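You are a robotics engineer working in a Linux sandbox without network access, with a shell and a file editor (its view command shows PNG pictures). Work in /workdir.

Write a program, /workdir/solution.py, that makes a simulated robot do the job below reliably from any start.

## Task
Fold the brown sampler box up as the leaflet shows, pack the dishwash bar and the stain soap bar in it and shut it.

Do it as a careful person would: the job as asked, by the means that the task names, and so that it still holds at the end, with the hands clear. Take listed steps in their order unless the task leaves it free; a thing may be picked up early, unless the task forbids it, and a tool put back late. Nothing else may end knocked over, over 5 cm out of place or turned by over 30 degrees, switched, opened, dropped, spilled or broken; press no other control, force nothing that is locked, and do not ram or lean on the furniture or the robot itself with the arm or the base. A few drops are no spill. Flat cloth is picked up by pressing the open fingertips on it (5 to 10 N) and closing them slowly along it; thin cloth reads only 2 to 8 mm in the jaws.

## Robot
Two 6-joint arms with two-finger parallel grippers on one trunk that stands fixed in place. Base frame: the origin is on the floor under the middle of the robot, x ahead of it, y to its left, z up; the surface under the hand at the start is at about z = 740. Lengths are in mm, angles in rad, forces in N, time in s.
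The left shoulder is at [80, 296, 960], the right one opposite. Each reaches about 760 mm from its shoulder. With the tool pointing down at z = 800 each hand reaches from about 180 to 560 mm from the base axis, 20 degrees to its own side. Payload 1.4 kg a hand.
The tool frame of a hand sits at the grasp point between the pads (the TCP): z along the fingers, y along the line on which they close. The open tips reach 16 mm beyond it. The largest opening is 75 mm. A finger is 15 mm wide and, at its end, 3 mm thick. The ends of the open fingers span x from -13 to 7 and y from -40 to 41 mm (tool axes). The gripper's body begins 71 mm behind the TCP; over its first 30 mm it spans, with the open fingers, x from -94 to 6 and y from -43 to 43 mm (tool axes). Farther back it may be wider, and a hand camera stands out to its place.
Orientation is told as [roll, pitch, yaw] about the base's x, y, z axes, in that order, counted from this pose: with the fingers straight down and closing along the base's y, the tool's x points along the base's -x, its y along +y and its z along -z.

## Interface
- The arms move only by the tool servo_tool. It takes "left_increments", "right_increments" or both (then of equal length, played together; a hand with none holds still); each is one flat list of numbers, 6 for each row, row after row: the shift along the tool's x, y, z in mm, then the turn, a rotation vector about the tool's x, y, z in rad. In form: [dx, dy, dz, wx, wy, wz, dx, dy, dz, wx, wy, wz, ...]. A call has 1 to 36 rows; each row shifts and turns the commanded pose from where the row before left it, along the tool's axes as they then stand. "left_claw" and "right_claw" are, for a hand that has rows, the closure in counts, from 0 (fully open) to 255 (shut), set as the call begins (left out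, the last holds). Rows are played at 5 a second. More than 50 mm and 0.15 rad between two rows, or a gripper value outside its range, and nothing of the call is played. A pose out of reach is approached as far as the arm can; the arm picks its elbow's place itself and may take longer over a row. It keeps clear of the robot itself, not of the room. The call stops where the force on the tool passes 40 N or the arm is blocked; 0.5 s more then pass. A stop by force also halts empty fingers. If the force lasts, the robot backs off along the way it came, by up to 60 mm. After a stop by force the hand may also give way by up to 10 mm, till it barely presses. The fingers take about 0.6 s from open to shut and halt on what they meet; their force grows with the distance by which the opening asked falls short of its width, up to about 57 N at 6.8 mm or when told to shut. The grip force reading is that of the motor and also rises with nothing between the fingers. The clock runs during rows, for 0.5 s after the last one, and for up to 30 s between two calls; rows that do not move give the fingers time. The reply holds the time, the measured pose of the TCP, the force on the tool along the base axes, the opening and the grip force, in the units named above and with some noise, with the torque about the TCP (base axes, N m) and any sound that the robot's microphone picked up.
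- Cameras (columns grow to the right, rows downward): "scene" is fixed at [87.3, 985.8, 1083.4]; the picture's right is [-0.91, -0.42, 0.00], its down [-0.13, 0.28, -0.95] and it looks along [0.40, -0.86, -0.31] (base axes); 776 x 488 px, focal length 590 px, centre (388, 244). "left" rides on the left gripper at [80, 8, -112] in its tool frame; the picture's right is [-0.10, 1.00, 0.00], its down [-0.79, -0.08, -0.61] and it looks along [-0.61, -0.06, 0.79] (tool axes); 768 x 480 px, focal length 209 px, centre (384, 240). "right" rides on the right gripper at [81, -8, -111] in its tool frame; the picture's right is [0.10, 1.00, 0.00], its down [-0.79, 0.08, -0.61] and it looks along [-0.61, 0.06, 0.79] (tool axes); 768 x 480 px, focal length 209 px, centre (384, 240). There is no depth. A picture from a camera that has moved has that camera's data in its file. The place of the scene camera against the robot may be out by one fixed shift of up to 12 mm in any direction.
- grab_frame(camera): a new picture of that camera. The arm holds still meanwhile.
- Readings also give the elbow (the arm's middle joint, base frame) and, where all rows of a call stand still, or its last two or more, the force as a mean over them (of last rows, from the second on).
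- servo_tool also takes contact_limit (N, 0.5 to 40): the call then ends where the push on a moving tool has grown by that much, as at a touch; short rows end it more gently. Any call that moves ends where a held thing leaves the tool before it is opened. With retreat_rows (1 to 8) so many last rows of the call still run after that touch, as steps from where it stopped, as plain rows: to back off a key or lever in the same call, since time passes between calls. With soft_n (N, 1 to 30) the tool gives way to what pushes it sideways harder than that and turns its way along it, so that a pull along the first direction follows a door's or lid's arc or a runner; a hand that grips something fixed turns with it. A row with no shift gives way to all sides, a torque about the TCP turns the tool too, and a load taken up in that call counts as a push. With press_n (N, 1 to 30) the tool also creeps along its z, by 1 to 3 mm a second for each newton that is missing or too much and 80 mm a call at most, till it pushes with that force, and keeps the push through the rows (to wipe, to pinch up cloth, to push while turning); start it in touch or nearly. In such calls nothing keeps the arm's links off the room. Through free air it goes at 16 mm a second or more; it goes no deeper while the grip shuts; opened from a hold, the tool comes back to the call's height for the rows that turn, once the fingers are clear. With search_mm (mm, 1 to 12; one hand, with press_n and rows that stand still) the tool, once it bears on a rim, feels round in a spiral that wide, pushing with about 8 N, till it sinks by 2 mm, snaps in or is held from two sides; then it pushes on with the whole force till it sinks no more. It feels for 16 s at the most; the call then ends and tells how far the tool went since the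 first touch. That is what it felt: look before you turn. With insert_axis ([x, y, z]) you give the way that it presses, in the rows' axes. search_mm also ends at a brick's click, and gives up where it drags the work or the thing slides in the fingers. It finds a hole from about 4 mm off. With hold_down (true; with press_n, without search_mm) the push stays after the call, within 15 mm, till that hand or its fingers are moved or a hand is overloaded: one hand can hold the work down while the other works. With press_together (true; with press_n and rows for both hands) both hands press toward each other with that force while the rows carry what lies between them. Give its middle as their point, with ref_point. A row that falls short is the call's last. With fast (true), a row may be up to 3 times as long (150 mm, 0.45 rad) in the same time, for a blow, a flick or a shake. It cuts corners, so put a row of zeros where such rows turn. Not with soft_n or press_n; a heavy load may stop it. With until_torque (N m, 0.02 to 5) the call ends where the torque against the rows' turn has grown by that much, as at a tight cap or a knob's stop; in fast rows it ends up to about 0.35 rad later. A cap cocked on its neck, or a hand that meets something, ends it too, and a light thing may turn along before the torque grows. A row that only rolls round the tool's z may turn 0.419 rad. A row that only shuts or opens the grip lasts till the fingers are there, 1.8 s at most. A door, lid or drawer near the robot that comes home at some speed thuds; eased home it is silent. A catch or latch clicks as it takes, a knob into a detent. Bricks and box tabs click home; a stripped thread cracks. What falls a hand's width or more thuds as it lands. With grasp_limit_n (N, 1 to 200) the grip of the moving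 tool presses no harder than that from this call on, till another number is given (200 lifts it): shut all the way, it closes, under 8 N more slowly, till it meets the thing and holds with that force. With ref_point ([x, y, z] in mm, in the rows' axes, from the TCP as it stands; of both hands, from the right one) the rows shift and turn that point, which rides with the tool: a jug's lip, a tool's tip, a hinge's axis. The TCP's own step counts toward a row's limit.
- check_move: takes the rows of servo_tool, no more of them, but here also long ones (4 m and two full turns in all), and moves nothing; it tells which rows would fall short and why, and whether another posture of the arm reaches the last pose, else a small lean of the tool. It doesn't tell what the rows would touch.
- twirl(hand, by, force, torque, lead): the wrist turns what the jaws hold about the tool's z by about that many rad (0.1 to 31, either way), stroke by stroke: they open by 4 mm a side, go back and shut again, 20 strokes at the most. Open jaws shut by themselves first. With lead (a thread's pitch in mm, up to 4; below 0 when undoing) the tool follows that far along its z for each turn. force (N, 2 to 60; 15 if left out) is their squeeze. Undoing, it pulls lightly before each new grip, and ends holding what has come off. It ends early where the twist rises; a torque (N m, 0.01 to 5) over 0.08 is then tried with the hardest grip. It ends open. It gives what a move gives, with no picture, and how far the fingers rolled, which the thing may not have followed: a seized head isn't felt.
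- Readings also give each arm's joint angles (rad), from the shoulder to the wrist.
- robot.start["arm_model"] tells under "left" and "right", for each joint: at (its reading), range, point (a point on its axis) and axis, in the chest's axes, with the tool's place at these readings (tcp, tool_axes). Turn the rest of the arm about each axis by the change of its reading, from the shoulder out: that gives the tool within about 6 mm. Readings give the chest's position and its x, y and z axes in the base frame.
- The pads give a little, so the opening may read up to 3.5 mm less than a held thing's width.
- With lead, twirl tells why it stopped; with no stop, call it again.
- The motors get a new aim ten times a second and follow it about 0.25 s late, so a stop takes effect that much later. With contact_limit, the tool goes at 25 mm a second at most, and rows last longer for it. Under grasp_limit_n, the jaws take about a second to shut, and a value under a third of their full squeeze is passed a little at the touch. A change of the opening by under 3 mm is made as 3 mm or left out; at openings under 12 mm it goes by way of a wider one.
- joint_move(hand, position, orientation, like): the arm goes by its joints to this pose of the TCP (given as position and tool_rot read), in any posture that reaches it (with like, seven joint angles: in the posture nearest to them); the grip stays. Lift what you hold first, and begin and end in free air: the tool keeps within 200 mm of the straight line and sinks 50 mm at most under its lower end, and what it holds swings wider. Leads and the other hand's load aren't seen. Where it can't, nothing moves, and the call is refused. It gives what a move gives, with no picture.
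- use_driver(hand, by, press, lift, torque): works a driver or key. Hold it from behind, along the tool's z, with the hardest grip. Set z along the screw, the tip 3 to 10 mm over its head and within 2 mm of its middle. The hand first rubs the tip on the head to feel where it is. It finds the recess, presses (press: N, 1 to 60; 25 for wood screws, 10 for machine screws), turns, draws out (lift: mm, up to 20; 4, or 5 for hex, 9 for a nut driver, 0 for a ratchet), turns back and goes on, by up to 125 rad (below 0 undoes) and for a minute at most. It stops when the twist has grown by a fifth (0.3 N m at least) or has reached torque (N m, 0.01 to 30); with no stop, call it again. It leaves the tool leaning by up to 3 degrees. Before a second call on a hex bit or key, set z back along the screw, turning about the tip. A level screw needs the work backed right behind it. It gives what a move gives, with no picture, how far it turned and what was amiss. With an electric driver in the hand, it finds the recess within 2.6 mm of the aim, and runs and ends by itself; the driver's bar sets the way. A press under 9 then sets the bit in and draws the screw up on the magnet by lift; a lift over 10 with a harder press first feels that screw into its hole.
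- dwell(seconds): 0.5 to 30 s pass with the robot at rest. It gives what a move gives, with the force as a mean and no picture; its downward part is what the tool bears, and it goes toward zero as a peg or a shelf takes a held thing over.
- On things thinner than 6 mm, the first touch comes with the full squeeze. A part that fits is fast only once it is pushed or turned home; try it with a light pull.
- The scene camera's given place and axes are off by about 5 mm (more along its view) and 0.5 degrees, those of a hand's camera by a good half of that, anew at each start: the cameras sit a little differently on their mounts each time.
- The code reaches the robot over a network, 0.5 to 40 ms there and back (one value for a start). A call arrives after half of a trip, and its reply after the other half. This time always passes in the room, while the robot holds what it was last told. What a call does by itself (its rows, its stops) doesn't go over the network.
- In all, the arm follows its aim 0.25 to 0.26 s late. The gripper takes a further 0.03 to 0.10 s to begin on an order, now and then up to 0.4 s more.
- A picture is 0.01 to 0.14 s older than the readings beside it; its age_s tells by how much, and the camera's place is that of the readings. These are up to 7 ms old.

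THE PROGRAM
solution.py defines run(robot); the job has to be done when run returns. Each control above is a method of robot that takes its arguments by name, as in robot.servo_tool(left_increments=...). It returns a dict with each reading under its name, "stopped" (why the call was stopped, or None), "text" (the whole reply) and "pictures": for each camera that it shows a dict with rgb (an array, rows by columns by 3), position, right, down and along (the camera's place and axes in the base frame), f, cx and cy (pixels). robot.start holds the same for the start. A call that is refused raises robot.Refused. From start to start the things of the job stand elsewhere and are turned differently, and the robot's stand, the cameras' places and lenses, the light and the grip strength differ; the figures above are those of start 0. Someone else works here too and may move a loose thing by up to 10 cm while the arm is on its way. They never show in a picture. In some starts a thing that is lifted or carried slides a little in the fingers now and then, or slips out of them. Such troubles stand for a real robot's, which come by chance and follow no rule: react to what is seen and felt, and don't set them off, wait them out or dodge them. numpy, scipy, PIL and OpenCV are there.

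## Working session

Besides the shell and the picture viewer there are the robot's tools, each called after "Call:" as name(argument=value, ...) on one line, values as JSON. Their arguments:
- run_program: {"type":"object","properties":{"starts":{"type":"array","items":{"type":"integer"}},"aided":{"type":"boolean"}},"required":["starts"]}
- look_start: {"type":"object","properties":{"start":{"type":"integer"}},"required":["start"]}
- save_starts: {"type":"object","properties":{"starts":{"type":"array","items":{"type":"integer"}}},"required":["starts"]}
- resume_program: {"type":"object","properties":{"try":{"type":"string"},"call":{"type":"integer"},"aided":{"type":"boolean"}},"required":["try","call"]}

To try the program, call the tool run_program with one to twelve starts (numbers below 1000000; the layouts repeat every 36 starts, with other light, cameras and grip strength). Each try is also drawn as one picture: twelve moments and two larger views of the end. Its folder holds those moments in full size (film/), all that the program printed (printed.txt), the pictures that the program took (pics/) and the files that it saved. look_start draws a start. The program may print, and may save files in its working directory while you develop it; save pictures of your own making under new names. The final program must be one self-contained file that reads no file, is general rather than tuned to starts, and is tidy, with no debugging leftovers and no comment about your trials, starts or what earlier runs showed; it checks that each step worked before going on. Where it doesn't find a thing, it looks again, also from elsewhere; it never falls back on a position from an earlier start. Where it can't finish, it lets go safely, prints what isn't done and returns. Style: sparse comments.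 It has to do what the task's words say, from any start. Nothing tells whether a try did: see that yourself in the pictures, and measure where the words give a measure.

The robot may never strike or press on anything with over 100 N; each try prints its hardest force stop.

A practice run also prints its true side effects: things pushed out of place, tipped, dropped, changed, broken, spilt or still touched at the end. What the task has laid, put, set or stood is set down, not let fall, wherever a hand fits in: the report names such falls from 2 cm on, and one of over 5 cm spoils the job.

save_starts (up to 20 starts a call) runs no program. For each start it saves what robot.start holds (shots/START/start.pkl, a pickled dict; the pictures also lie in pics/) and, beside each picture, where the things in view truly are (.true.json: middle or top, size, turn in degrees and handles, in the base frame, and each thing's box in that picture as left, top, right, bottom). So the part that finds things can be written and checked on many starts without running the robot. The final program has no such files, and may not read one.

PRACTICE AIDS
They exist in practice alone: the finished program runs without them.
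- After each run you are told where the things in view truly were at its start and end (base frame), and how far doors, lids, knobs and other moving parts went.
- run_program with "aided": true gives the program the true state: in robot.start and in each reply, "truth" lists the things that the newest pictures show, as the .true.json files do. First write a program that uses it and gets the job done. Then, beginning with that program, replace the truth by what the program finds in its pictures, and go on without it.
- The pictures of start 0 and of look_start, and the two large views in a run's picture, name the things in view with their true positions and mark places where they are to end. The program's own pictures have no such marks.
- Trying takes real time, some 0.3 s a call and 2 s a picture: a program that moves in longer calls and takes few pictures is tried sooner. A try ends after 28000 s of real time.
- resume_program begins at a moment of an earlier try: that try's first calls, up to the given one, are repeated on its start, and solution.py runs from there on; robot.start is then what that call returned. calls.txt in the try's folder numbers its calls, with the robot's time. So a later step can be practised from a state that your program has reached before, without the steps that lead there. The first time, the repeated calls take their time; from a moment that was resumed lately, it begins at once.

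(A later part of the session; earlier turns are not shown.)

Call:
run_program(starts=[16,19,33,35,12,30,14,17], aided=true)

```text
start 16: the program ran to its end; ended at 1343 s after 949 calls; force stops 0; side effects: none; picture: runs/054_start16/film.png
truly, at the start (base frame, mm): brown sampler box middle [466.0, 60.0, 741.0], turned 34.0 degrees; dishwash bar middle [423.0, -315.0, 749.0], turned -37.0 degrees; brown sampler box inside top [465.0, 62.0, 743.0], turned 34.0 degrees; stain soap bar middle [607.0, -315.0, 749.0], turned -131.0 degrees; brown sampler box lid flap middle [290.0, 324.0, 741.0], turned to 0.0 degrees (shut 90.0, open 0.0); brown sampler box left front ear middle [429.0, -93.0, 741.0], turned to -0.0 degrees (shut 90.0, open 0.0); brown sampler box right lid wing middle [431.0, 301.0, 741.0], turned to 0.0 degrees (shut 90.0, open 0.0); brown sampler box lid middle [346.0, 240.0, 741.0], turned to 0.0 degrees (shut 90.0, open 0.0); brown sampler box left side middle [369.0, -4.0, 741.0], turned to 0.0 degrees (shut 90.0, open 0.0); brown sampler box left lid wing middle [257.0, 185.0, 741.0], turned to -0.0 degrees (shut 90.0, open 0.0); brown sampler box inner wall middle [563.0, -86.0, 741.0], turned to 0.0 degrees (shut 90.0, open 0.0); brown sampler box wall top middle [545.0, -59.0, 741.0], turned to 0.0 degrees (shut 90.0, open 0.0); brown sampler box front wall middle [527.0, -32.0, 741.0], turned to -0.0 degrees (shut 90.0, open 0.0); brown sampler box back wall middle [404.0, 152.0, 741.0], turned to -0.0 degrees (shut 90.0, open 0.0); brown sampler box right back ear middle [502.0, 214.0, 741.0], turned to 0.0 degrees (shut 90.0, open 0.0); brown sampler box left back ear middle [310.0, 86.0, 741.0], turned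 to 0.0 degrees (shut 90.0, open 0.0)
truly, at the end (base frame, mm): brown sampler box middle [383.0, 45.0, 741.0], turned 3.0 degrees; dishwash bar middle [379.0, -262.0, 749.0], turned -36.0 degrees; brown sampler box inside top [383.0, 46.0, 743.0], turned 3.0 degrees; stain soap bar middle [477.0, -378.0, 749.0], turned -132.0 degrees; brown sampler box front wall middle [388.0, -65.0, 747.0], turned to 11.7 degrees (shut 90.0, open 0.0); brown sampler box right front ear middle [445.0, -33.0, 772.0], turned to 86.5 degrees (shut 90.0, open 0.0); brown sampler box left front ear middle [329.0, -38.0, 772.0], turned to 86.5 degrees (shut 90.0, open 0.0); brown sampler box inner wall middle [390.0, -97.0, 785.0], turned to 71.9 degrees (shut 90.0, open 0.0); brown sampler box wall top middle [390.0, -97.0, 755.0], turned to 12.6 degrees (shut 90.0, open 0.0); brown sampler box right side middle [471.0, 49.0, 771.0], turned to 87.5 degrees (shut 90.0, open 0.0); brown sampler box left side middle [296.0, 41.0, 771.0], turned to 87.6 degrees (shut 90.0, open 0.0); brown sampler box right back ear middle [438.0, 126.0, 772.0], turned to 89.3 degrees (shut 90.0, open 0.0); brown sampler box left back ear middle [322.0, 121.0, 772.0], turned to 88.9 degrees (shut 90.0, open 0.0); brown sampler box left lid wing middle [297.0, 261.0, 763.0], turned to 103.6 degrees (shut 90.0, open 0.0); brown sampler box lid flap middle [369.0, 361.0, 742.0], turned to 0.6 degrees (shut 90.0, open 0.0); brown sampler box back wall middle [378.0, 155.0, 742.0], turned to 0.2 degrees (shut 90.0, open 0.0)
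truly, parts that move: brown sampler box lid flap turns from 90 (shut) to 0 (open) degrees: 0 at the start, 0 to 2.9 on the way, 0.6 at the end; brown sampler box left front ear turns from 90 (shut) to 0 (open) degrees: -0 at the start, -26.7 to 172.1 on the way, 86.5 at the end; brown sampler box right lid wing turns from 90 (shut) to 0 (open) degrees: 0 at the start, 0 to 161.6 on the way, 94.2 at the end; brown sampler box lid turns from 90 (shut) to 0 (open) degrees: 0 at the start, -3.3 to 12.3 on the way, -0.3 at the end; brown sampler box left side turns from 90 (shut) to 0 (open) degrees: 0 at the start, 0 to 147.4 on the way, 87.6 at the end; brown sampler box left lid wing turns from 90 (shut) to 0 (open) degrees: -0 at the start, -0 to 172 on the way, 103.6 at the end; brown sampler box inner wall turns from 90 (shut) to 0 (open) degrees: 0 at the start, 0 to 129.3 on the way, 71.9 at the end; brown sampler box wall top turns from 90 (shut) to 0 (open) degrees: 0 at the start, -4.1 to 80.3 on the way, 12.6 at the end

start 19: the program ran to its end; ended at 1146 s after 764 calls; force stops 0; side effects: none; picture: runs/054_start19/film.png
truly, at the start (base frame, mm): brown sampler box middle [527.0, 232.0, 741.0], turned -170.0 degrees; dishwash bar middle [466.0, -248.0, 749.0], turned 38.0 degrees; brown sampler box inside top [527.0, 230.0, 743.0], turned -170.0 degrees; stain soap bar middle [618.0, -279.0, 749.0], turned -18.0 degrees; brown sampler box right front ear middle [394.0, 317.0, 741.0], turned to -0.0 degrees (shut 90.0, open 0.0); brown sampler box inner wall middle [496.0, 404.0, 741.0], turned to 0.0 degrees (shut 90.0, open 0.0); brown sampler box wall top middle [502.0, 373.0, 741.0], turned to -0.0 degrees (shut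 90.0, open 0.0); brown sampler box front wall middle [507.0, 341.0, 741.0], turned to -0.0 degrees (shut 90.0, open 0.0); brown sampler box right side middle [413.0, 211.0, 741.0], turned to -0.0 degrees (shut 90.0, open 0.0)
truly, at the end (base frame, mm): brown sampler box middle [367.0, 49.0, 741.0], turned 2.0 degrees; dishwash bar middle [400.0, 49.0, 752.0], turned 93.0 degrees; brown sampler box inside top [367.0, 51.0, 743.0], turned 2.0 degrees; stain soap bar middle [333.0, 43.0, 752.0], turned 92.0 degrees; brown sampler box wall top middle [369.0, -29.0, 800.0], turned to 88.6 degrees (shut 90.0, open 0.0); brown sampler box left back ear middle [307.0, 126.0, 771.0], turned to 89.5 degrees (shut 90.0, open 0.0); brown sampler box front wall middle [369.0, -33.0, 771.0], turned to 89.5 degrees (shut 90.0, open 0.0); brown sampler box back wall middle [365.0, 132.0, 771.0], turned to 87.8 degrees (shut 90.0, open 0.0); brown sampler box inner wall middle [369.0, -26.0, 771.0], turned to 90.7 degrees (shut 90.0, open 0.0); brown sampler box lid flap middle [369.0, -21.0, 776.0], turned to 87.9 degrees (shut 90.0, open 0.0); brown sampler box right back ear middle [422.0, 129.0, 771.0], turned to 89.5 degrees (shut 90.0, open 0.0); brown sampler box lid middle [367.0, 56.0, 800.0], turned to 91.9 degrees (shut 90.0, open 0.0); brown sampler box left side middle [280.0, 47.0, 771.0], turned to 89.3 degrees (shut 90.0, open 0.0); brown sampler box left lid wing middle [286.0, 50.0, 778.0], turned to 93.3 degrees (shut 90.0, open 0.0); brown sampler box right lid wing middle [446.0, 55.0, 778.0], turned to 96.6 degrees (shut 90.0, open 0.0); brown sampler box right side middle [454.0, 52.0, 771.0], turned to 89.3 degrees (shut 90.0, open 0.0)
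truly, parts that move: brown sampler box right front ear turns from 90 (shut) to 0 (open) degrees: -0 at the start, -25.2 to 172.1 on the way, 89.6 at the end; brown sampler box inner wall turns from 90 (shut) to 0 (open) degrees: 0 at the start, 0 to 129.1 on the way, 90.7 at the end; brown sampler box wall top turns from 90 (shut) to 0 (open) degrees: -0 at the start, -1.5 to 89.7 on the way, 88.6 at the end; brown sampler box front wall turns from 90 (shut) to 0 (open) degrees: -0 at the start, -0.9 to 90.5 on the way, 89.5 at the end; brown sampler box right side turns from 90 (shut) to 0 (open) degrees: -0 at the start, -0 to 146.9 on the way, 89.3 at the end; brown sampler box right lid wing turns from 90 (shut) to 0 (open) degrees: 0 at the start, 0 to 164.6 on the way, 96.6 at the end; brown sampler box lid flap turns from 90 (shut) to 0 (open) degrees: 0 at the start, 0 to 135.5 on the way, 87.9 at the end; brown sampler box lid turns from 90 (shut) to 0 (open) degrees: 0 at the start, -3.9 to 91.9 on the way, 91.9 at the end

start 33: the program ran to its end; ended at 1143 s after 780 calls; force stops 2, the hardest at 40 N; side effects: none; picture: runs/054_start33/film.png
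truly, at the start (base frame, mm): brown sampler box middle [332.0, 156.0, 741.0], turned 180.0 degrees; dishwash bar middle [245.0, -287.0, 749.0], turned 18.0 degrees; brown sampler box inside top [332.0, 155.0, 743.0], turned 180.0 degrees; stain soap bar middle [465.0, -335.0, 749.0], turned 164.0 degrees; brown sampler box right back ear middle [217.0, 49.0, 741.0], turned to 0.0 degrees (shut 90.0, open 0.0); brown sampler box back wall middle [332.0, 46.0, 741.0], turned to -0.0 degrees (shut 90.0, open 0.0); brown sampler box right lid wing middle [227.0, -63.0, 741.0], turned to 0.0 degrees (shut 90.0, open 0.0); brown sampler box lid middle [332.0, -60.0, 741.0], turned to 0.0 degrees (shut 90.0, open 0.0); brown sampler box right side middle [217.0, 157.0, 741.0], turned to -0.0 degrees (shut 90.0, open 0.0); brown sampler box left back ear middle [448.0, 48.0, 741.0], turned to 0.0 degrees (shut 90.0, open 0.0); brown sampler box left lid wing middle [436.0, -64.0, 741.0], turned to 0.0 degrees (shut 90.0, open 0.0); brown sampler box lid flap middle [331.0, -161.0, 741.0], turned to 0.0 degrees (shut 90.0, open 0.0); brown sampler box left side middle [448.0, 156.0, 741.0], turned to -0.0 degrees (shut 90.0, open 0.0); brown sampler box right front ear middle [217.0, 264.0, 741.0], turned to -0.0 degrees (shut 90.0, open 0.0); brown sampler box front wall middle [333.0, 267.0, 741.0], turned to -0.0 degrees (shut 90.0, open 0.0); brown sampler box wall top middle [333.0, 300.0, 741.0], turned to -0.0 degrees (shut 90.0, open 0.0)
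truly, at the end (base frame, mm): brown sampler box middle [355.0, 38.0, 741.0], turned 0.0 degrees; dishwash bar middle [385.0, 35.0, 752.0], turned 91.0 degrees; brown sampler box inside top [355.0, 40.0, 743.0], turned 0.0 degrees; stain soap bar middle [318.0, 32.0, 752.0], turned -89.0 degrees; brown sampler box wall top middle [355.0, -41.0, 800.0], turned to 88.7 degrees (shut 90.0, open 0.0); brown sampler box left front ear middle [298.0, -41.0, 771.0], turned to 89.6 degrees (shut 90.0, open 0.0); brown sampler box front wall middle [355.0, -44.0, 771.0], turned to 89.5 degrees (shut 90.0, open 0.0); brown sampler box inner wall middle [355.0, -37.0, 771.0], turned to 90.6 degrees (shut 90.0, open 0.0); brown sampler box lid flap middle [355.0, -32.0, 773.0], turned to 87.0 degrees (shut 90.0, open 0.0); brown sampler box left back ear middle [297.0, 116.0, 771.0], turned to 89.5 degrees (shut 90.0, open 0.0); brown sampler box back wall middle [354.0, 121.0, 771.0], turned to 87.9 degrees (shut 90.0, open 0.0); brown sampler box right back ear middle [411.0, 117.0, 771.0], turned to 89.8 degrees (shut 90.0, open 0.0); brown sampler box left side middle [268.0, 37.0, 771.0], turned to 89.5 degrees (shut 90.0, open 0.0); brown sampler box left lid wing middle [277.0, 41.0, 776.0], turned to 102.1 degrees (shut 90.0, open 0.0); brown sampler box lid middle [355.0, 45.0, 798.0], turned to 92.9 degrees (shut 90.0, open 0.0); brown sampler box right lid wing middle [434.0, 42.0, 776.0], turned to 96.0 degrees (shut 90.0, open 0.0)
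truly, parts that move: brown sampler box right back ear turns from 90 (shut) to 0 (open) degrees: 0 at the start, -24.5 to 172.1 on the way, 89.8 at the end; brown sampler box back wall turns from 90 (shut) to 0 (open) degrees: -0 at the start, -2.2 to 90.4 on the way, 87.9 at the end; brown sampler box right lid wing turns from 90 (shut) to 0 (open) degrees: 0 at the start, 0 to 163.9 on the way, 96 at the end; brown sampler box lid turns from 90 (shut) to 0 (open) degrees: 0 at the start, -3 to 93.1 on the way, 92.9 at the end; brown sampler box right side turns from 90 (shut) to 0 (open) degrees: -0 at the start, -0 to 146.6 on the way, 89.5 at the end; brown sampler box left back ear turns from 90 (shut) to 0 (open) degrees: 0 at the start, -14.6 to 172.1 on the way, 89.5 at the end; brown sampler box left lid wing turns from 90 (shut) to 0 (open) degrees: 0 at the start, 0 to 172 on the way, 102.1 at the end; brown sampler box lid flap turns from 90 (shut) to 0 (open) degrees: 0 at the start, 0 to 136.1 on the way, 87 at the end

start 35: the program ran to its end; ended at 1365 s after 987 calls; force stops 2, the hardest at 51 N; side effects: sampler inner is still touched; picture: runs/054_start35/film.png
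truly, at the start (base frame, mm): brown sampler box middle [483.0, 277.0, 741.0], turned -151.0 degrees; dishwash bar middle [362.0, -193.0, 749.0], turned -86.0 degrees; brown sampler box inside top [484.0, 275.0, 743.0], turned -151.0 degrees; stain soap bar middle [608.0, -176.0, 749.0], turned 162.0 degrees; brown sampler box right side middle [383.0, 220.0, 741.0], turned to -0.0 degrees (shut 90.0, open 0.0); brown sampler box right back ear middle [436.0, 126.0, 741.0], turned to 0.0 degrees (shut 90.0, open 0.0); brown sampler box right front ear middle [330.0, 314.0, 741.0], turned to -0.0 degrees (shut 90.0, open 0.0); brown sampler box back wall middle [538.0, 180.0, 741.0], turned to -0.0 degrees (shut 90.0, open 0.0); brown sampler box front wall middle [429.0, 373.0, 741.0], turned to -0.0 degrees (shut 90.0, open 0.0); brown sampler box wall top middle [413.0, 401.0, 741.0], turned to -0.0 degrees (shut 90.0, open 0.0); brown sampler box inner wall middle [397.0, 429.0, 741.0], turned to 0.0 degrees (shut 90.0, open 0.0); brown sampler box right lid wing middle [500.0, 34.0, 741.0], turned to 0.0 degrees (shut 90.0, open 0.0); brown sampler box left side middle [584.0, 334.0, 741.0], turned to -0.0 degrees (shut 90.0, open 0.0); brown sampler box lid middle [590.0, 88.0, 741.0], turned to 0.0 degrees (shut 90.0, open 0.0); brown sampler box left back ear middle [637.0, 240.0, 741.0], turned to 0.0 degrees (shut 90.0, open 0.0); brown sampler box left front ear middle [531.0, 427.0, 741.0], turned to -0.0 degrees (shut 90.0, open 0.0)
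truly, at the end (base frame, mm): brown sampler box middle [386.0, 27.0, 741.0], turned 3.0 degrees; dishwash bar middle [363.0, -263.0, 749.0], turned -86.0 degrees; brown sampler box inside top [386.0, 28.0, 743.0], turned 3.0 degrees; stain soap bar middle [466.0, -309.0, 749.0], turned 161.0 degrees; brown sampler box inner wall middle [390.0, -61.0, 798.0], turned to 83.3 degrees (shut 90.0, open 0.0); brown sampler box wall top middle [391.0, -90.0, 791.0], turned to 37.2 degrees (shut 90.0, open 0.0); brown sampler box front wall middle [390.0, -72.0, 765.0], turned to 52.6 degrees (shut 90.0, open 0.0); brown sampler box left front ear middle [332.0, -50.0, 771.0], turned to 97.4 degrees (shut 90.0, open 0.0); brown sampler box right front ear middle [446.0, -45.0, 770.0], turned to 97.3 degrees (shut 90.0, open 0.0); brown sampler box left side middle [299.0, 23.0, 771.0], turned to 89.8 degrees (shut 90.0, open 0.0); brown sampler box right side middle [472.0, 31.0, 771.0], turned to 90.4 degrees (shut 90.0, open 0.0); brown sampler box lid flap middle [371.0, 342.0, 767.0], turned to 0.7 degrees (shut 90.0, open 0.0); brown sampler box left lid wing middle [293.0, 239.0, 779.0], turned to 89.4 degrees (shut 90.0, open 0.0); brown sampler box left back ear middle [325.0, 103.0, 771.0], turned to 89.4 degrees (shut 90.0, open 0.0); brown sampler box right back ear middle [439.0, 108.0, 770.0], turned to 89.1 degrees (shut 90.0, open 0.0); brown sampler box lid middle [376.0, 242.0, 756.0], turned to -1.1 degrees (shut 90.0, open 0.0)
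truly, parts that move: brown sampler box right side turns from 90 (shut) to 0 (open) degrees: -0 at the start, -0 to 146.5 on the way, 90.4 at the end; brown sampler box right back ear turns from 90 (shut) to 0 (open) degrees: 0 at the start, -24.3 to 172.1 on the way, 89.1 at the end; brown sampler box right front ear turns from 90 (shut) to 0 (open) degrees: -0 at the start, -24 to 172.1 on the way, 97.3 at the end; brown sampler box back wall turns from 90 (shut) to 0 (open) degrees: -0 at the start, -2.2 to 85.6 on the way, 7 at the end; brown sampler box front wall turns from 90 (shut) to 0 (open) degrees: -0 at the start, -0.2 to 90.5 on the way, 52.6 at the end; brown sampler box wall top turns from 90 (shut) to 0 (open) degrees: -0 at the start, -0.2 to 80.8 on the way, 37.2 at the end; brown sampler box inner wall turns from 90 (shut) to 0 (open) degrees: 0 at the start, 0 to 130.5 on the way, 83.3 at the end; brown sampler box right lid wing turns from 90 (shut) to 0 (open) degrees: 0 at the start, 0 to 163.8 on the way, 95.7 at the end

start 12: the program ran to its end; ended at 1588 s after 1137 calls; force stops 5, the hardest at 49 N; side effects: sampler inner is still touched; picture: runs/054_start12/film.png
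truly, at the start (base frame, mm): brown sampler box middle [475.0, 403.0, 741.0], turned -12.0 degrees; dishwash bar middle [358.0, -131.0, 749.0], turned 162.0 degrees; brown sampler box inside top [475.0, 404.0, 743.0], turned -12.0 degrees; stain soap bar middle [535.0, -122.0, 749.0], turned 120.0 degrees; brown sampler box left front ear middle [339.0, 321.0, 741.0], turned to -0.0 degrees (shut 90.0, open 0.0); brown sampler box left side middle [361.0, 427.0, 741.0], turned to -0.0 degrees (shut 90.0, open 0.0); brown sampler box front wall middle [452.0, 294.0, 741.0], turned to -0.0 degrees (shut 90.0, open 0.0); brown sampler box wall top middle [445.0, 263.0, 741.0], turned to -0.0 degrees (shut 90.0, open 0.0); brown sampler box inner wall middle [438.0, 231.0, 741.0], turned to 0.0 degrees (shut 90.0, open 0.0); brown sampler box left back ear middle [384.0, 532.0, 741.0], turned to 0.0 degrees (shut 90.0, open 0.0); brown sampler box right front ear middle [565.0, 273.0, 741.0], turned to -0.0 degrees (shut 90.0, open 0.0); brown sampler box back wall middle [498.0, 511.0, 741.0], turned to -0.0 degrees (shut 90.0, open 0.0); brown sampler box right side middle [588.0, 379.0, 741.0], turned to -0.0 degrees (shut 90.0, open 0.0); brown sampler box left lid wing middle [418.0, 639.0, 741.0], turned to 0.0 degrees (shut 90.0, open 0.0); brown sampler box right back ear middle [610.0, 484.0, 741.0], turned to 0.0 degrees (shut 90.0, open 0.0); brown sampler box lid middle [519.0, 614.0, 741.0], turned to 0.0 degrees (shut 90.0, open 0.0)
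truly, at the end (base frame, mm): brown sampler box middle [385.0, 22.0, 741.0], turned 3.0 degrees; dishwash bar middle [350.0, -261.0, 749.0], turned 162.0 degrees; brown sampler box inside top [385.0, 24.0, 743.0], turned 3.0 degrees; stain soap bar middle [472.0, -263.0, 749.0], turned 119.0 degrees; brown sampler box inner wall middle [390.0, -63.0, 799.0], turned to 87.6 degrees (shut 90.0, open 0.0); brown sampler box wall top middle [392.0, -91.0, 793.0], turned to 32.2 degrees (shut 90.0, open 0.0); brown sampler box front wall middle [391.0, -75.0, 766.0], turned to 56.6 degrees (shut 90.0, open 0.0); brown sampler box left front ear middle [333.0, -57.0, 770.0], turned to 94.7 degrees (shut 90.0, open 0.0); brown sampler box right front ear middle [447.0, -48.0, 770.0], turned to 99.1 degrees (shut 90.0, open 0.0); brown sampler box left side middle [299.0, 17.0, 771.0], turned to 90.1 degrees (shut 90.0, open 0.0); brown sampler box right side middle [471.0, 27.0, 771.0], turned to 90.2 degrees (shut 90.0, open 0.0); brown sampler box lid flap middle [366.0, 337.0, 767.0], turned to 0.5 degrees (shut 90.0, open 0.0); brown sampler box left lid wing middle [295.0, 234.0, 778.0], turned to 103.6 degrees (shut 90.0, open 0.0); brown sampler box left back ear middle [323.0, 97.0, 770.0], turned to 89.2 degrees (shut 90.0, open 0.0); brown sampler box right back ear middle [437.0, 104.0, 770.0], turned to 89.7 degrees (shut 90.0, open 0.0); brown sampler box lid middle [372.0, 237.0, 756.0], turned to -1.0 degrees (shut 90.0, open 0.0)
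truly, parts that move: brown sampler box left front ear turns from 90 (shut) to 0 (open) degrees: -0 at the start, -27.2 to 172.1 on the way, 94.7 at the end; brown sampler box left side turns from 90 (shut) to 0 (open) degrees: -0 at the start, -0 to 147.6 on the way, 90.1 at the end; brown sampler box front wall turns from 90 (shut) to 0 (open) degrees: -0 at the start, -0.2 to 90.5 on the way, 56.6 at the end; brown sampler box wall top turns from 90 (shut) to 0 (open) degrees: -0 at the start, -0.7 to 88.1 on the way, 32.2 at the end; brown sampler box inner wall turns from 90 (shut) to 0 (open) degrees: 0 at the start, 0 to 124.1 on the way, 87.6 at the end; brown sampler box left back ear turns from 90 (shut) to 0 (open) degrees: 0 at the start, -27.5 to 172.1 on the way, 89.2 at the end; brown sampler box right front ear turns from 90 (shut) to 0 (open) degrees: -0 at the start, -24.2 to 172.1 on the way, 99.1 at the end; brown sampler box back wall turns from 90 (shut) to 0 (open) degrees: -0 at the start, -2.2 to 85.6 on the way, 7 at the end

start 30: the program ran to its end; ended at 1585 s after 1179 calls; force stops 8, the hardest at 40 N; side effects: none; picture: runs/054_start30/film.png
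truly, at the start (base frame, mm): brown sampler box middle [446.0, 84.0, 741.0], turned 7.0 degrees; dishwash bar middle [375.0, -151.0, 749.0], turned -36.0 degrees; brown sampler box inside top [445.0, 86.0, 743.0], turned 7.0 degrees; stain soap bar middle [582.0, -185.0, 749.0], turned 8.0 degrees; brown sampler box lid flap middle [410.0, 399.0, 741.0], turned to 0.0 degrees (shut 90.0, open 0.0); brown sampler box left lid wing middle [317.0, 291.0, 741.0], turned to 0.0 degrees (shut 90.0, open 0.0); brown sampler box lid middle [421.0, 299.0, 741.0], turned to 0.0 degrees (shut 90.0, open 0.0); brown sampler box left back ear middle [319.0, 178.0, 741.0], turned to 0.0 degrees (shut 90.0, open 0.0); brown sampler box right lid wing middle [524.0, 315.0, 741.0], turned to 0.0 degrees (shut 90.0, open 0.0); brown sampler box back wall middle [433.0, 195.0, 741.0], turned to -0.0 degrees (shut 90.0, open 0.0); brown sampler box right back ear middle [548.0, 204.0, 741.0], turned to 0.0 degrees (shut 90.0, open 0.0); brown sampler box left side middle [331.0, 71.0, 741.0], turned to -0.0 degrees (shut 90.0, open 0.0); trial disinfectant bottle middle [560.0, -705.0, 806.0], turned 40.0 degrees
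truly, at the end (base frame, mm): brown sampler box middle [370.0, 30.0, 741.0], turned 0.0 degrees; dishwash bar middle [371.0, -268.0, 749.0], turned -35.0 degrees; brown sampler box inside top [370.0, 32.0, 743.0], turned 0.0 degrees; stain soap bar middle [454.0, -357.0, 749.0], turned 7.0 degrees; brown sampler box front wall middle [370.0, -80.0, 746.0], turned to 8.0 degrees (shut 90.0, open 0.0); brown sampler box right front ear middle [428.0, -50.0, 772.0], turned to 86.2 degrees (shut 90.0, open 0.0); brown sampler box left front ear middle [311.0, -50.0, 772.0], turned to 86.2 degrees (shut 90.0, open 0.0); brown sampler box inner wall middle [369.0, -114.0, 781.0], turned to 71.3 degrees (shut 90.0, open 0.0); brown sampler box wall top middle [369.0, -112.0, 751.0], turned to 13.4 degrees (shut 90.0, open 0.0); brown sampler box right side middle [458.0, 30.0, 771.0], turned to 87.3 degrees (shut 90.0, open 0.0); brown sampler box left side middle [282.0, 31.0, 771.0], turned to 87.6 degrees (shut 90.0, open 0.0); brown sampler box right back ear middle [429.0, 109.0, 772.0], turned to 88.9 degrees (shut 90.0, open 0.0); brown sampler box left back ear middle [312.0, 109.0, 772.0], turned to 88.8 degrees (shut 90.0, open 0.0); brown sampler box lid flap middle [371.0, 347.0, 746.0], turned to 0.5 degrees (shut 90.0, open 0.0); brown sampler box left lid wing middle [289.0, 250.0, 767.0], turned to 89.5 degrees (shut 90.0, open 0.0); brown sampler box back wall middle [370.0, 141.0, 743.0], turned to 2.6 degrees (shut 90.0, open 0.0)
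truly, parts that move: brown sampler box lid flap turns from 90 (shut) to 0 (open) degrees: 0 at the start, 0 to 2.8 on the way, 0.5 at the end; brown sampler box left lid wing turns from 90 (shut) to 0 (open) degrees: 0 at the start, 0 to 172 on the way, 89.5 at the end; brown sampler box lid turns from 90 (shut) to 0 (open) degrees: 0 at the start, -3.8 to 12.3 on the way, -2.2 at the end; brown sampler box left back ear turns from 90 (shut) to 0 (open) degrees: 0 at the start, -26.6 to 172.1 on the way, 88.8 at the end; brown sampler box right lid wing turns from 90 (shut) to 0 (open) degrees: 0 at the start, 0 to 165.2 on the way, 96.1 at the end; brown sampler box back wall turns from 90 (shut) to 0 (open) degrees: -0 at the start, -2.3 to 86.3 on the way, 2.6 at the end; brown sampler box right back ear turns from 90 (shut) to 0 (open) degrees: 0 at the start, -25.3 to 172.1 on the way, 88.9 at the end; brown sampler box left side turns from 90 (shut) to 0 (open) degrees: -0 at the start, -0 to 147.3 on the way, 87.6 at the end

start 14: the program ran to its end; ended at 1029 s after 700 calls; force stops 0; side effects: none; picture: runs/054_start14/film.png
truly, at the start (base frame, mm): brown sampler box middle [479.0, -24.0, 741.0], turned -20.0 degrees; dishwash bar middle [386.0, -325.0, 749.0], turned 80.0 degrees; brown sampler box inside top [480.0, -23.0, 743.0], turned -20.0 degrees; stain soap bar middle [534.0, -369.0, 749.0], turned 174.0 degrees; brown sampler box inner wall middle [421.0, -189.0, 741.0], turned to 0.0 degrees (shut 90.0, open 0.0); brown sampler box wall top middle [431.0, -159.0, 741.0], turned to -0.0 degrees (shut 90.0, open 0.0); brown sampler box left lid wing middle [455.0, 218.0, 741.0], turned to 0.0 degrees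 (shut 90.0, open 0.0); brown sampler box front wall middle [442.0, -129.0, 741.0], turned to -0.0 degrees (shut 90.0, open 0.0); brown sampler box left front ear middle [335.0, -87.0, 741.0], turned to -0.0 degrees (shut 90.0, open 0.0); brown sampler box right front ear middle [552.0, -165.0, 741.0], turned to -0.0 degrees (shut 90.0, open 0.0); brown sampler box left back ear middle [407.0, 116.0, 741.0], turned to 0.0 degrees (shut 90.0, open 0.0); brown sampler box lid flap middle [586.0, 274.0, 741.0], turned to 0.0 degrees (shut 90.0, open 0.0); brown sampler box lid middle [552.0, 179.0, 741.0], turned to 0.0 degrees (shut 90.0, open 0.0); brown sampler box left side middle [371.0, 14.0, 741.0], turned to -0.0 degrees (shut 90.0, open 0.0); brown sampler box right side middle [588.0, -63.0, 741.0], turned to -0.0 degrees (shut 90.0, open 0.0); brown sampler box back wall middle [517.0, 80.0, 741.0], turned to -0.0 degrees (shut 90.0, open 0.0)
truly, at the end (base frame, mm): brown sampler box middle [355.0, 28.0, 741.0], turned -2.0 degrees; dishwash bar middle [386.0, 27.0, 752.0], turned 89.0 degrees; brown sampler box inside top [355.0, 30.0, 743.0], turned -2.0 degrees; stain soap bar middle [321.0, 22.0, 752.0], turned -93.0 degrees; brown sampler box wall top middle [353.0, -50.0, 800.0], turned to 87.5 degrees (shut 90.0, open 0.0); brown sampler box front wall middle [353.0, -54.0, 771.0], turned to 89.5 degrees (shut 90.0, open 0.0); brown sampler box inner wall middle [353.0, -47.0, 771.0], turned to 91.8 degrees (shut 90.0, open 0.0); brown sampler box left back ear middle [300.0, 108.0, 771.0], turned to 89.7 degrees (shut 90.0, open 0.0); brown sampler box lid flap middle [353.0, -42.0, 775.0], turned to 87.7 degrees (shut 90.0, open 0.0); brown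 sampler box back wall middle [357.0, 111.0, 771.0], turned to 87.8 degrees (shut 90.0, open 0.0); brown sampler box right back ear middle [415.0, 105.0, 771.0], turned to 89.5 degrees (shut 90.0, open 0.0); brown sampler box left side middle [268.0, 30.0, 771.0], turned to 89.3 degrees (shut 90.0, open 0.0); brown sampler box left lid wing middle [274.0, 34.0, 777.0], turned to 92.0 degrees (shut 90.0, open 0.0); brown sampler box lid middle [355.0, 35.0, 800.0], turned to 92.1 degrees (shut 90.0, open 0.0); brown sampler box right lid wing middle [434.0, 30.0, 777.0], turned to 97.1 degrees (shut 90.0, open 0.0); brown sampler box right side middle [442.0, 26.0, 771.0], turned to 89.3 degrees (shut 90.0, open 0.0)
truly, parts that move: brown sampler box inner wall turns from 90 (shut) to 0 (open) degrees: 0 at the start, 0 to 127.7 on the way, 91.8 at the end; brown sampler box wall top turns from 90 (shut) to 0 (open) degrees: -0 at the start, -0.5 to 88.9 on the way, 87.5 at the end; brown sampler box left lid wing turns from 90 (shut) to 0 (open) degrees: 0 at the start, 0 to 156.9 on the way, 92 at the end; brown sampler box front wall turns from 90 (shut) to 0 (open) degrees: -0 at the start, -0.3 to 90.5 on the way, 89.5 at the end; brown sampler box left front ear turns from 90 (shut) to 0 (open) degrees: -0 at the start, -23.7 to 172.1 on the way, 89.6 at the end; brown sampler box right front ear turns from 90 (shut) to 0 (open) degrees: -0 at the start, -25.2 to 172.1 on the way, 89.6 at the end; brown sampler box left back ear turns from 90 (shut) to 0 (open) degrees: 0 at the start, -24 to 172.1 on the way, 89.7 at the end; brown sampler box lid flap turns from 90 (shut) to 0 (open) degrees: 0 at the start, 0 to 136.1 on the way, 87.7 at the end

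start 17: the program did not end by itself; ended at 101 s after 59 calls; force stops 0; side effects: none; picture: runs/054_start17/film.png
truly, at the start (base frame, mm): brown sampler box middle [405.0, -54.0, 741.0], turned 7.0 degrees; dishwash bar middle [375.0, -379.0, 749.0], turned 129.0 degrees; brown sampler box inside top [405.0, -52.0, 743.0], turned 7.0 degrees; stain soap bar middle [530.0, -364.0, 749.0], turned -17.0 degrees; brown sampler box left back ear middle [277.0, 38.0, 741.0], turned to 0.0 degrees (shut 90.0, open 0.0); brown sampler box left side middle [290.0, -68.0, 741.0], turned to -0.0 degrees (shut 90.0, open 0.0); brown sampler box back wall middle [391.0, 56.0, 741.0], turned to -0.0 degrees (shut 90.0, open 0.0); brown sampler box left lid wing middle [274.0, 151.0, 741.0], turned to 0.0 degrees (shut 90.0, open 0.0); brown sampler box lid middle [378.0, 161.0, 741.0], turned to 0.0 degrees (shut 90.0, open 0.0); brown sampler box left front ear middle [304.0, -175.0, 741.0], turned to -0.0 degrees (shut 90.0, open 0.0); brown sampler box right back ear middle [506.0, 67.0, 741.0], turned to 0.0 degrees (shut 90.0, open 0.0); brown sampler box lid flap middle [365.0, 261.0, 741.0], turned to 0.0 degrees (shut 90.0, open 0.0); brown sampler box right lid wing middle [481.0, 177.0, 741.0], turned to 0.0 degrees (shut 90.0, open 0.0); brown sampler box front wall middle [419.0, -164.0, 741.0], turned to -0.0 degrees (shut 90.0, open 0.0); brown sampler box right side middle [520.0, -40.0, 741.0], turned to -0.0 degrees (shut 90.0, open 0.0); brown sampler box wall top middle [423.0, -196.0, 741.0], turned to -0.0 degrees (shut 90.0, open 0.0)
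truly, at the end (base frame, mm): brown sampler box middle [401.0, 114.0, 741.0], turned 9.0 degrees; dishwash bar middle [375.0, -379.0, 749.0], turned 129.0 degrees; brown sampler box inside top [401.0, 116.0, 743.0], turned 9.0 degrees; stain soap bar middle [530.0, -364.0, 749.0], turned -17.0 degrees; brown sampler box left side middle [287.0, 96.0, 742.0], turned to 0.1 degrees (shut 90.0, open 0.0); brown sampler box front wall middle [419.0, 5.0, 742.0], turned to 0.0 degrees (shut 90.0, open 0.0); brown sampler box left front ear middle [304.0, -11.0, 742.0], turned to -0.0 degrees (shut 90.0, open 0.0); brown sampler box wall top middle [424.0, -27.0, 742.0], turned to 0.0 degrees (shut 90.0, open 0.0); brown sampler box left back ear middle [270.0, 202.0, 742.0], turned to 0.1 degrees (shut 90.0, open 0.0); brown sampler box back wall middle [383.0, 224.0, 742.0], turned to 0.0 degrees (shut 90.0, open 0.0); brown sampler box inner wall middle [429.0, -59.0, 742.0], turned to 0.0 degrees (shut 90.0, open 0.0); brown sampler box right side middle [515.0, 133.0, 742.0], turned to 0.1 degrees (shut 90.0, open 0.0); brown sampler box right front ear middle [532.0, 27.0, 742.0], turned to -0.0 degrees (shut 90.0, open 0.0); brown sampler box right back ear middle [498.0, 239.0, 742.0], turned to 0.1 degrees (shut 90.0, open 0.0); brown sampler box lid middle [366.0, 328.0, 742.0], turned to -0.0 degrees (shut 90.0, open 0.0); brown sampler box left lid wing middle [263.0, 314.0, 742.0], turned to 0.1 degrees (shut 90.0, open 0.0)
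truly, parts that move: brown sampler box left back ear turns from 90 (shut) to 0 (open) degrees: 0 at the start, 0 to 0.1 on the way, 0.1 at the end; brown sampler box left side turns from 90 (shut) to 0 (open) degrees: -0 at the start, -0 to 0.1 on the way, 0.1 at the end; brown sampler box back wall turns from 90 (shut) to 0 (open) degrees: -0 at the start, -0 to -0 on the way, 0 at the end; brown sampler box left lid wing turns from 90 (shut) to 0 (open) degrees: 0 at the start, 0 to 0.1 on the way, 0.1 at the end; brown sampler box lid turns from 90 (shut) to 0 (open) degrees: 0 at the start, 0 to 0 on the way, -0 at the end; brown sampler box left front ear turns from 90 (shut) to 0 (open) degrees: -0 at the start, -0 to -0 on the way, -0 at the end; brown sampler box right back ear turns from 90 (shut) to 0 (open) degrees: 0 at the start, 0 to 0.1 on the way, 0.1 at the end; brown sampler box lid flap turns from 90 (shut) to 0 (open) degrees: 0 at the start, 0 to 0 on the way, 0 at the end
```

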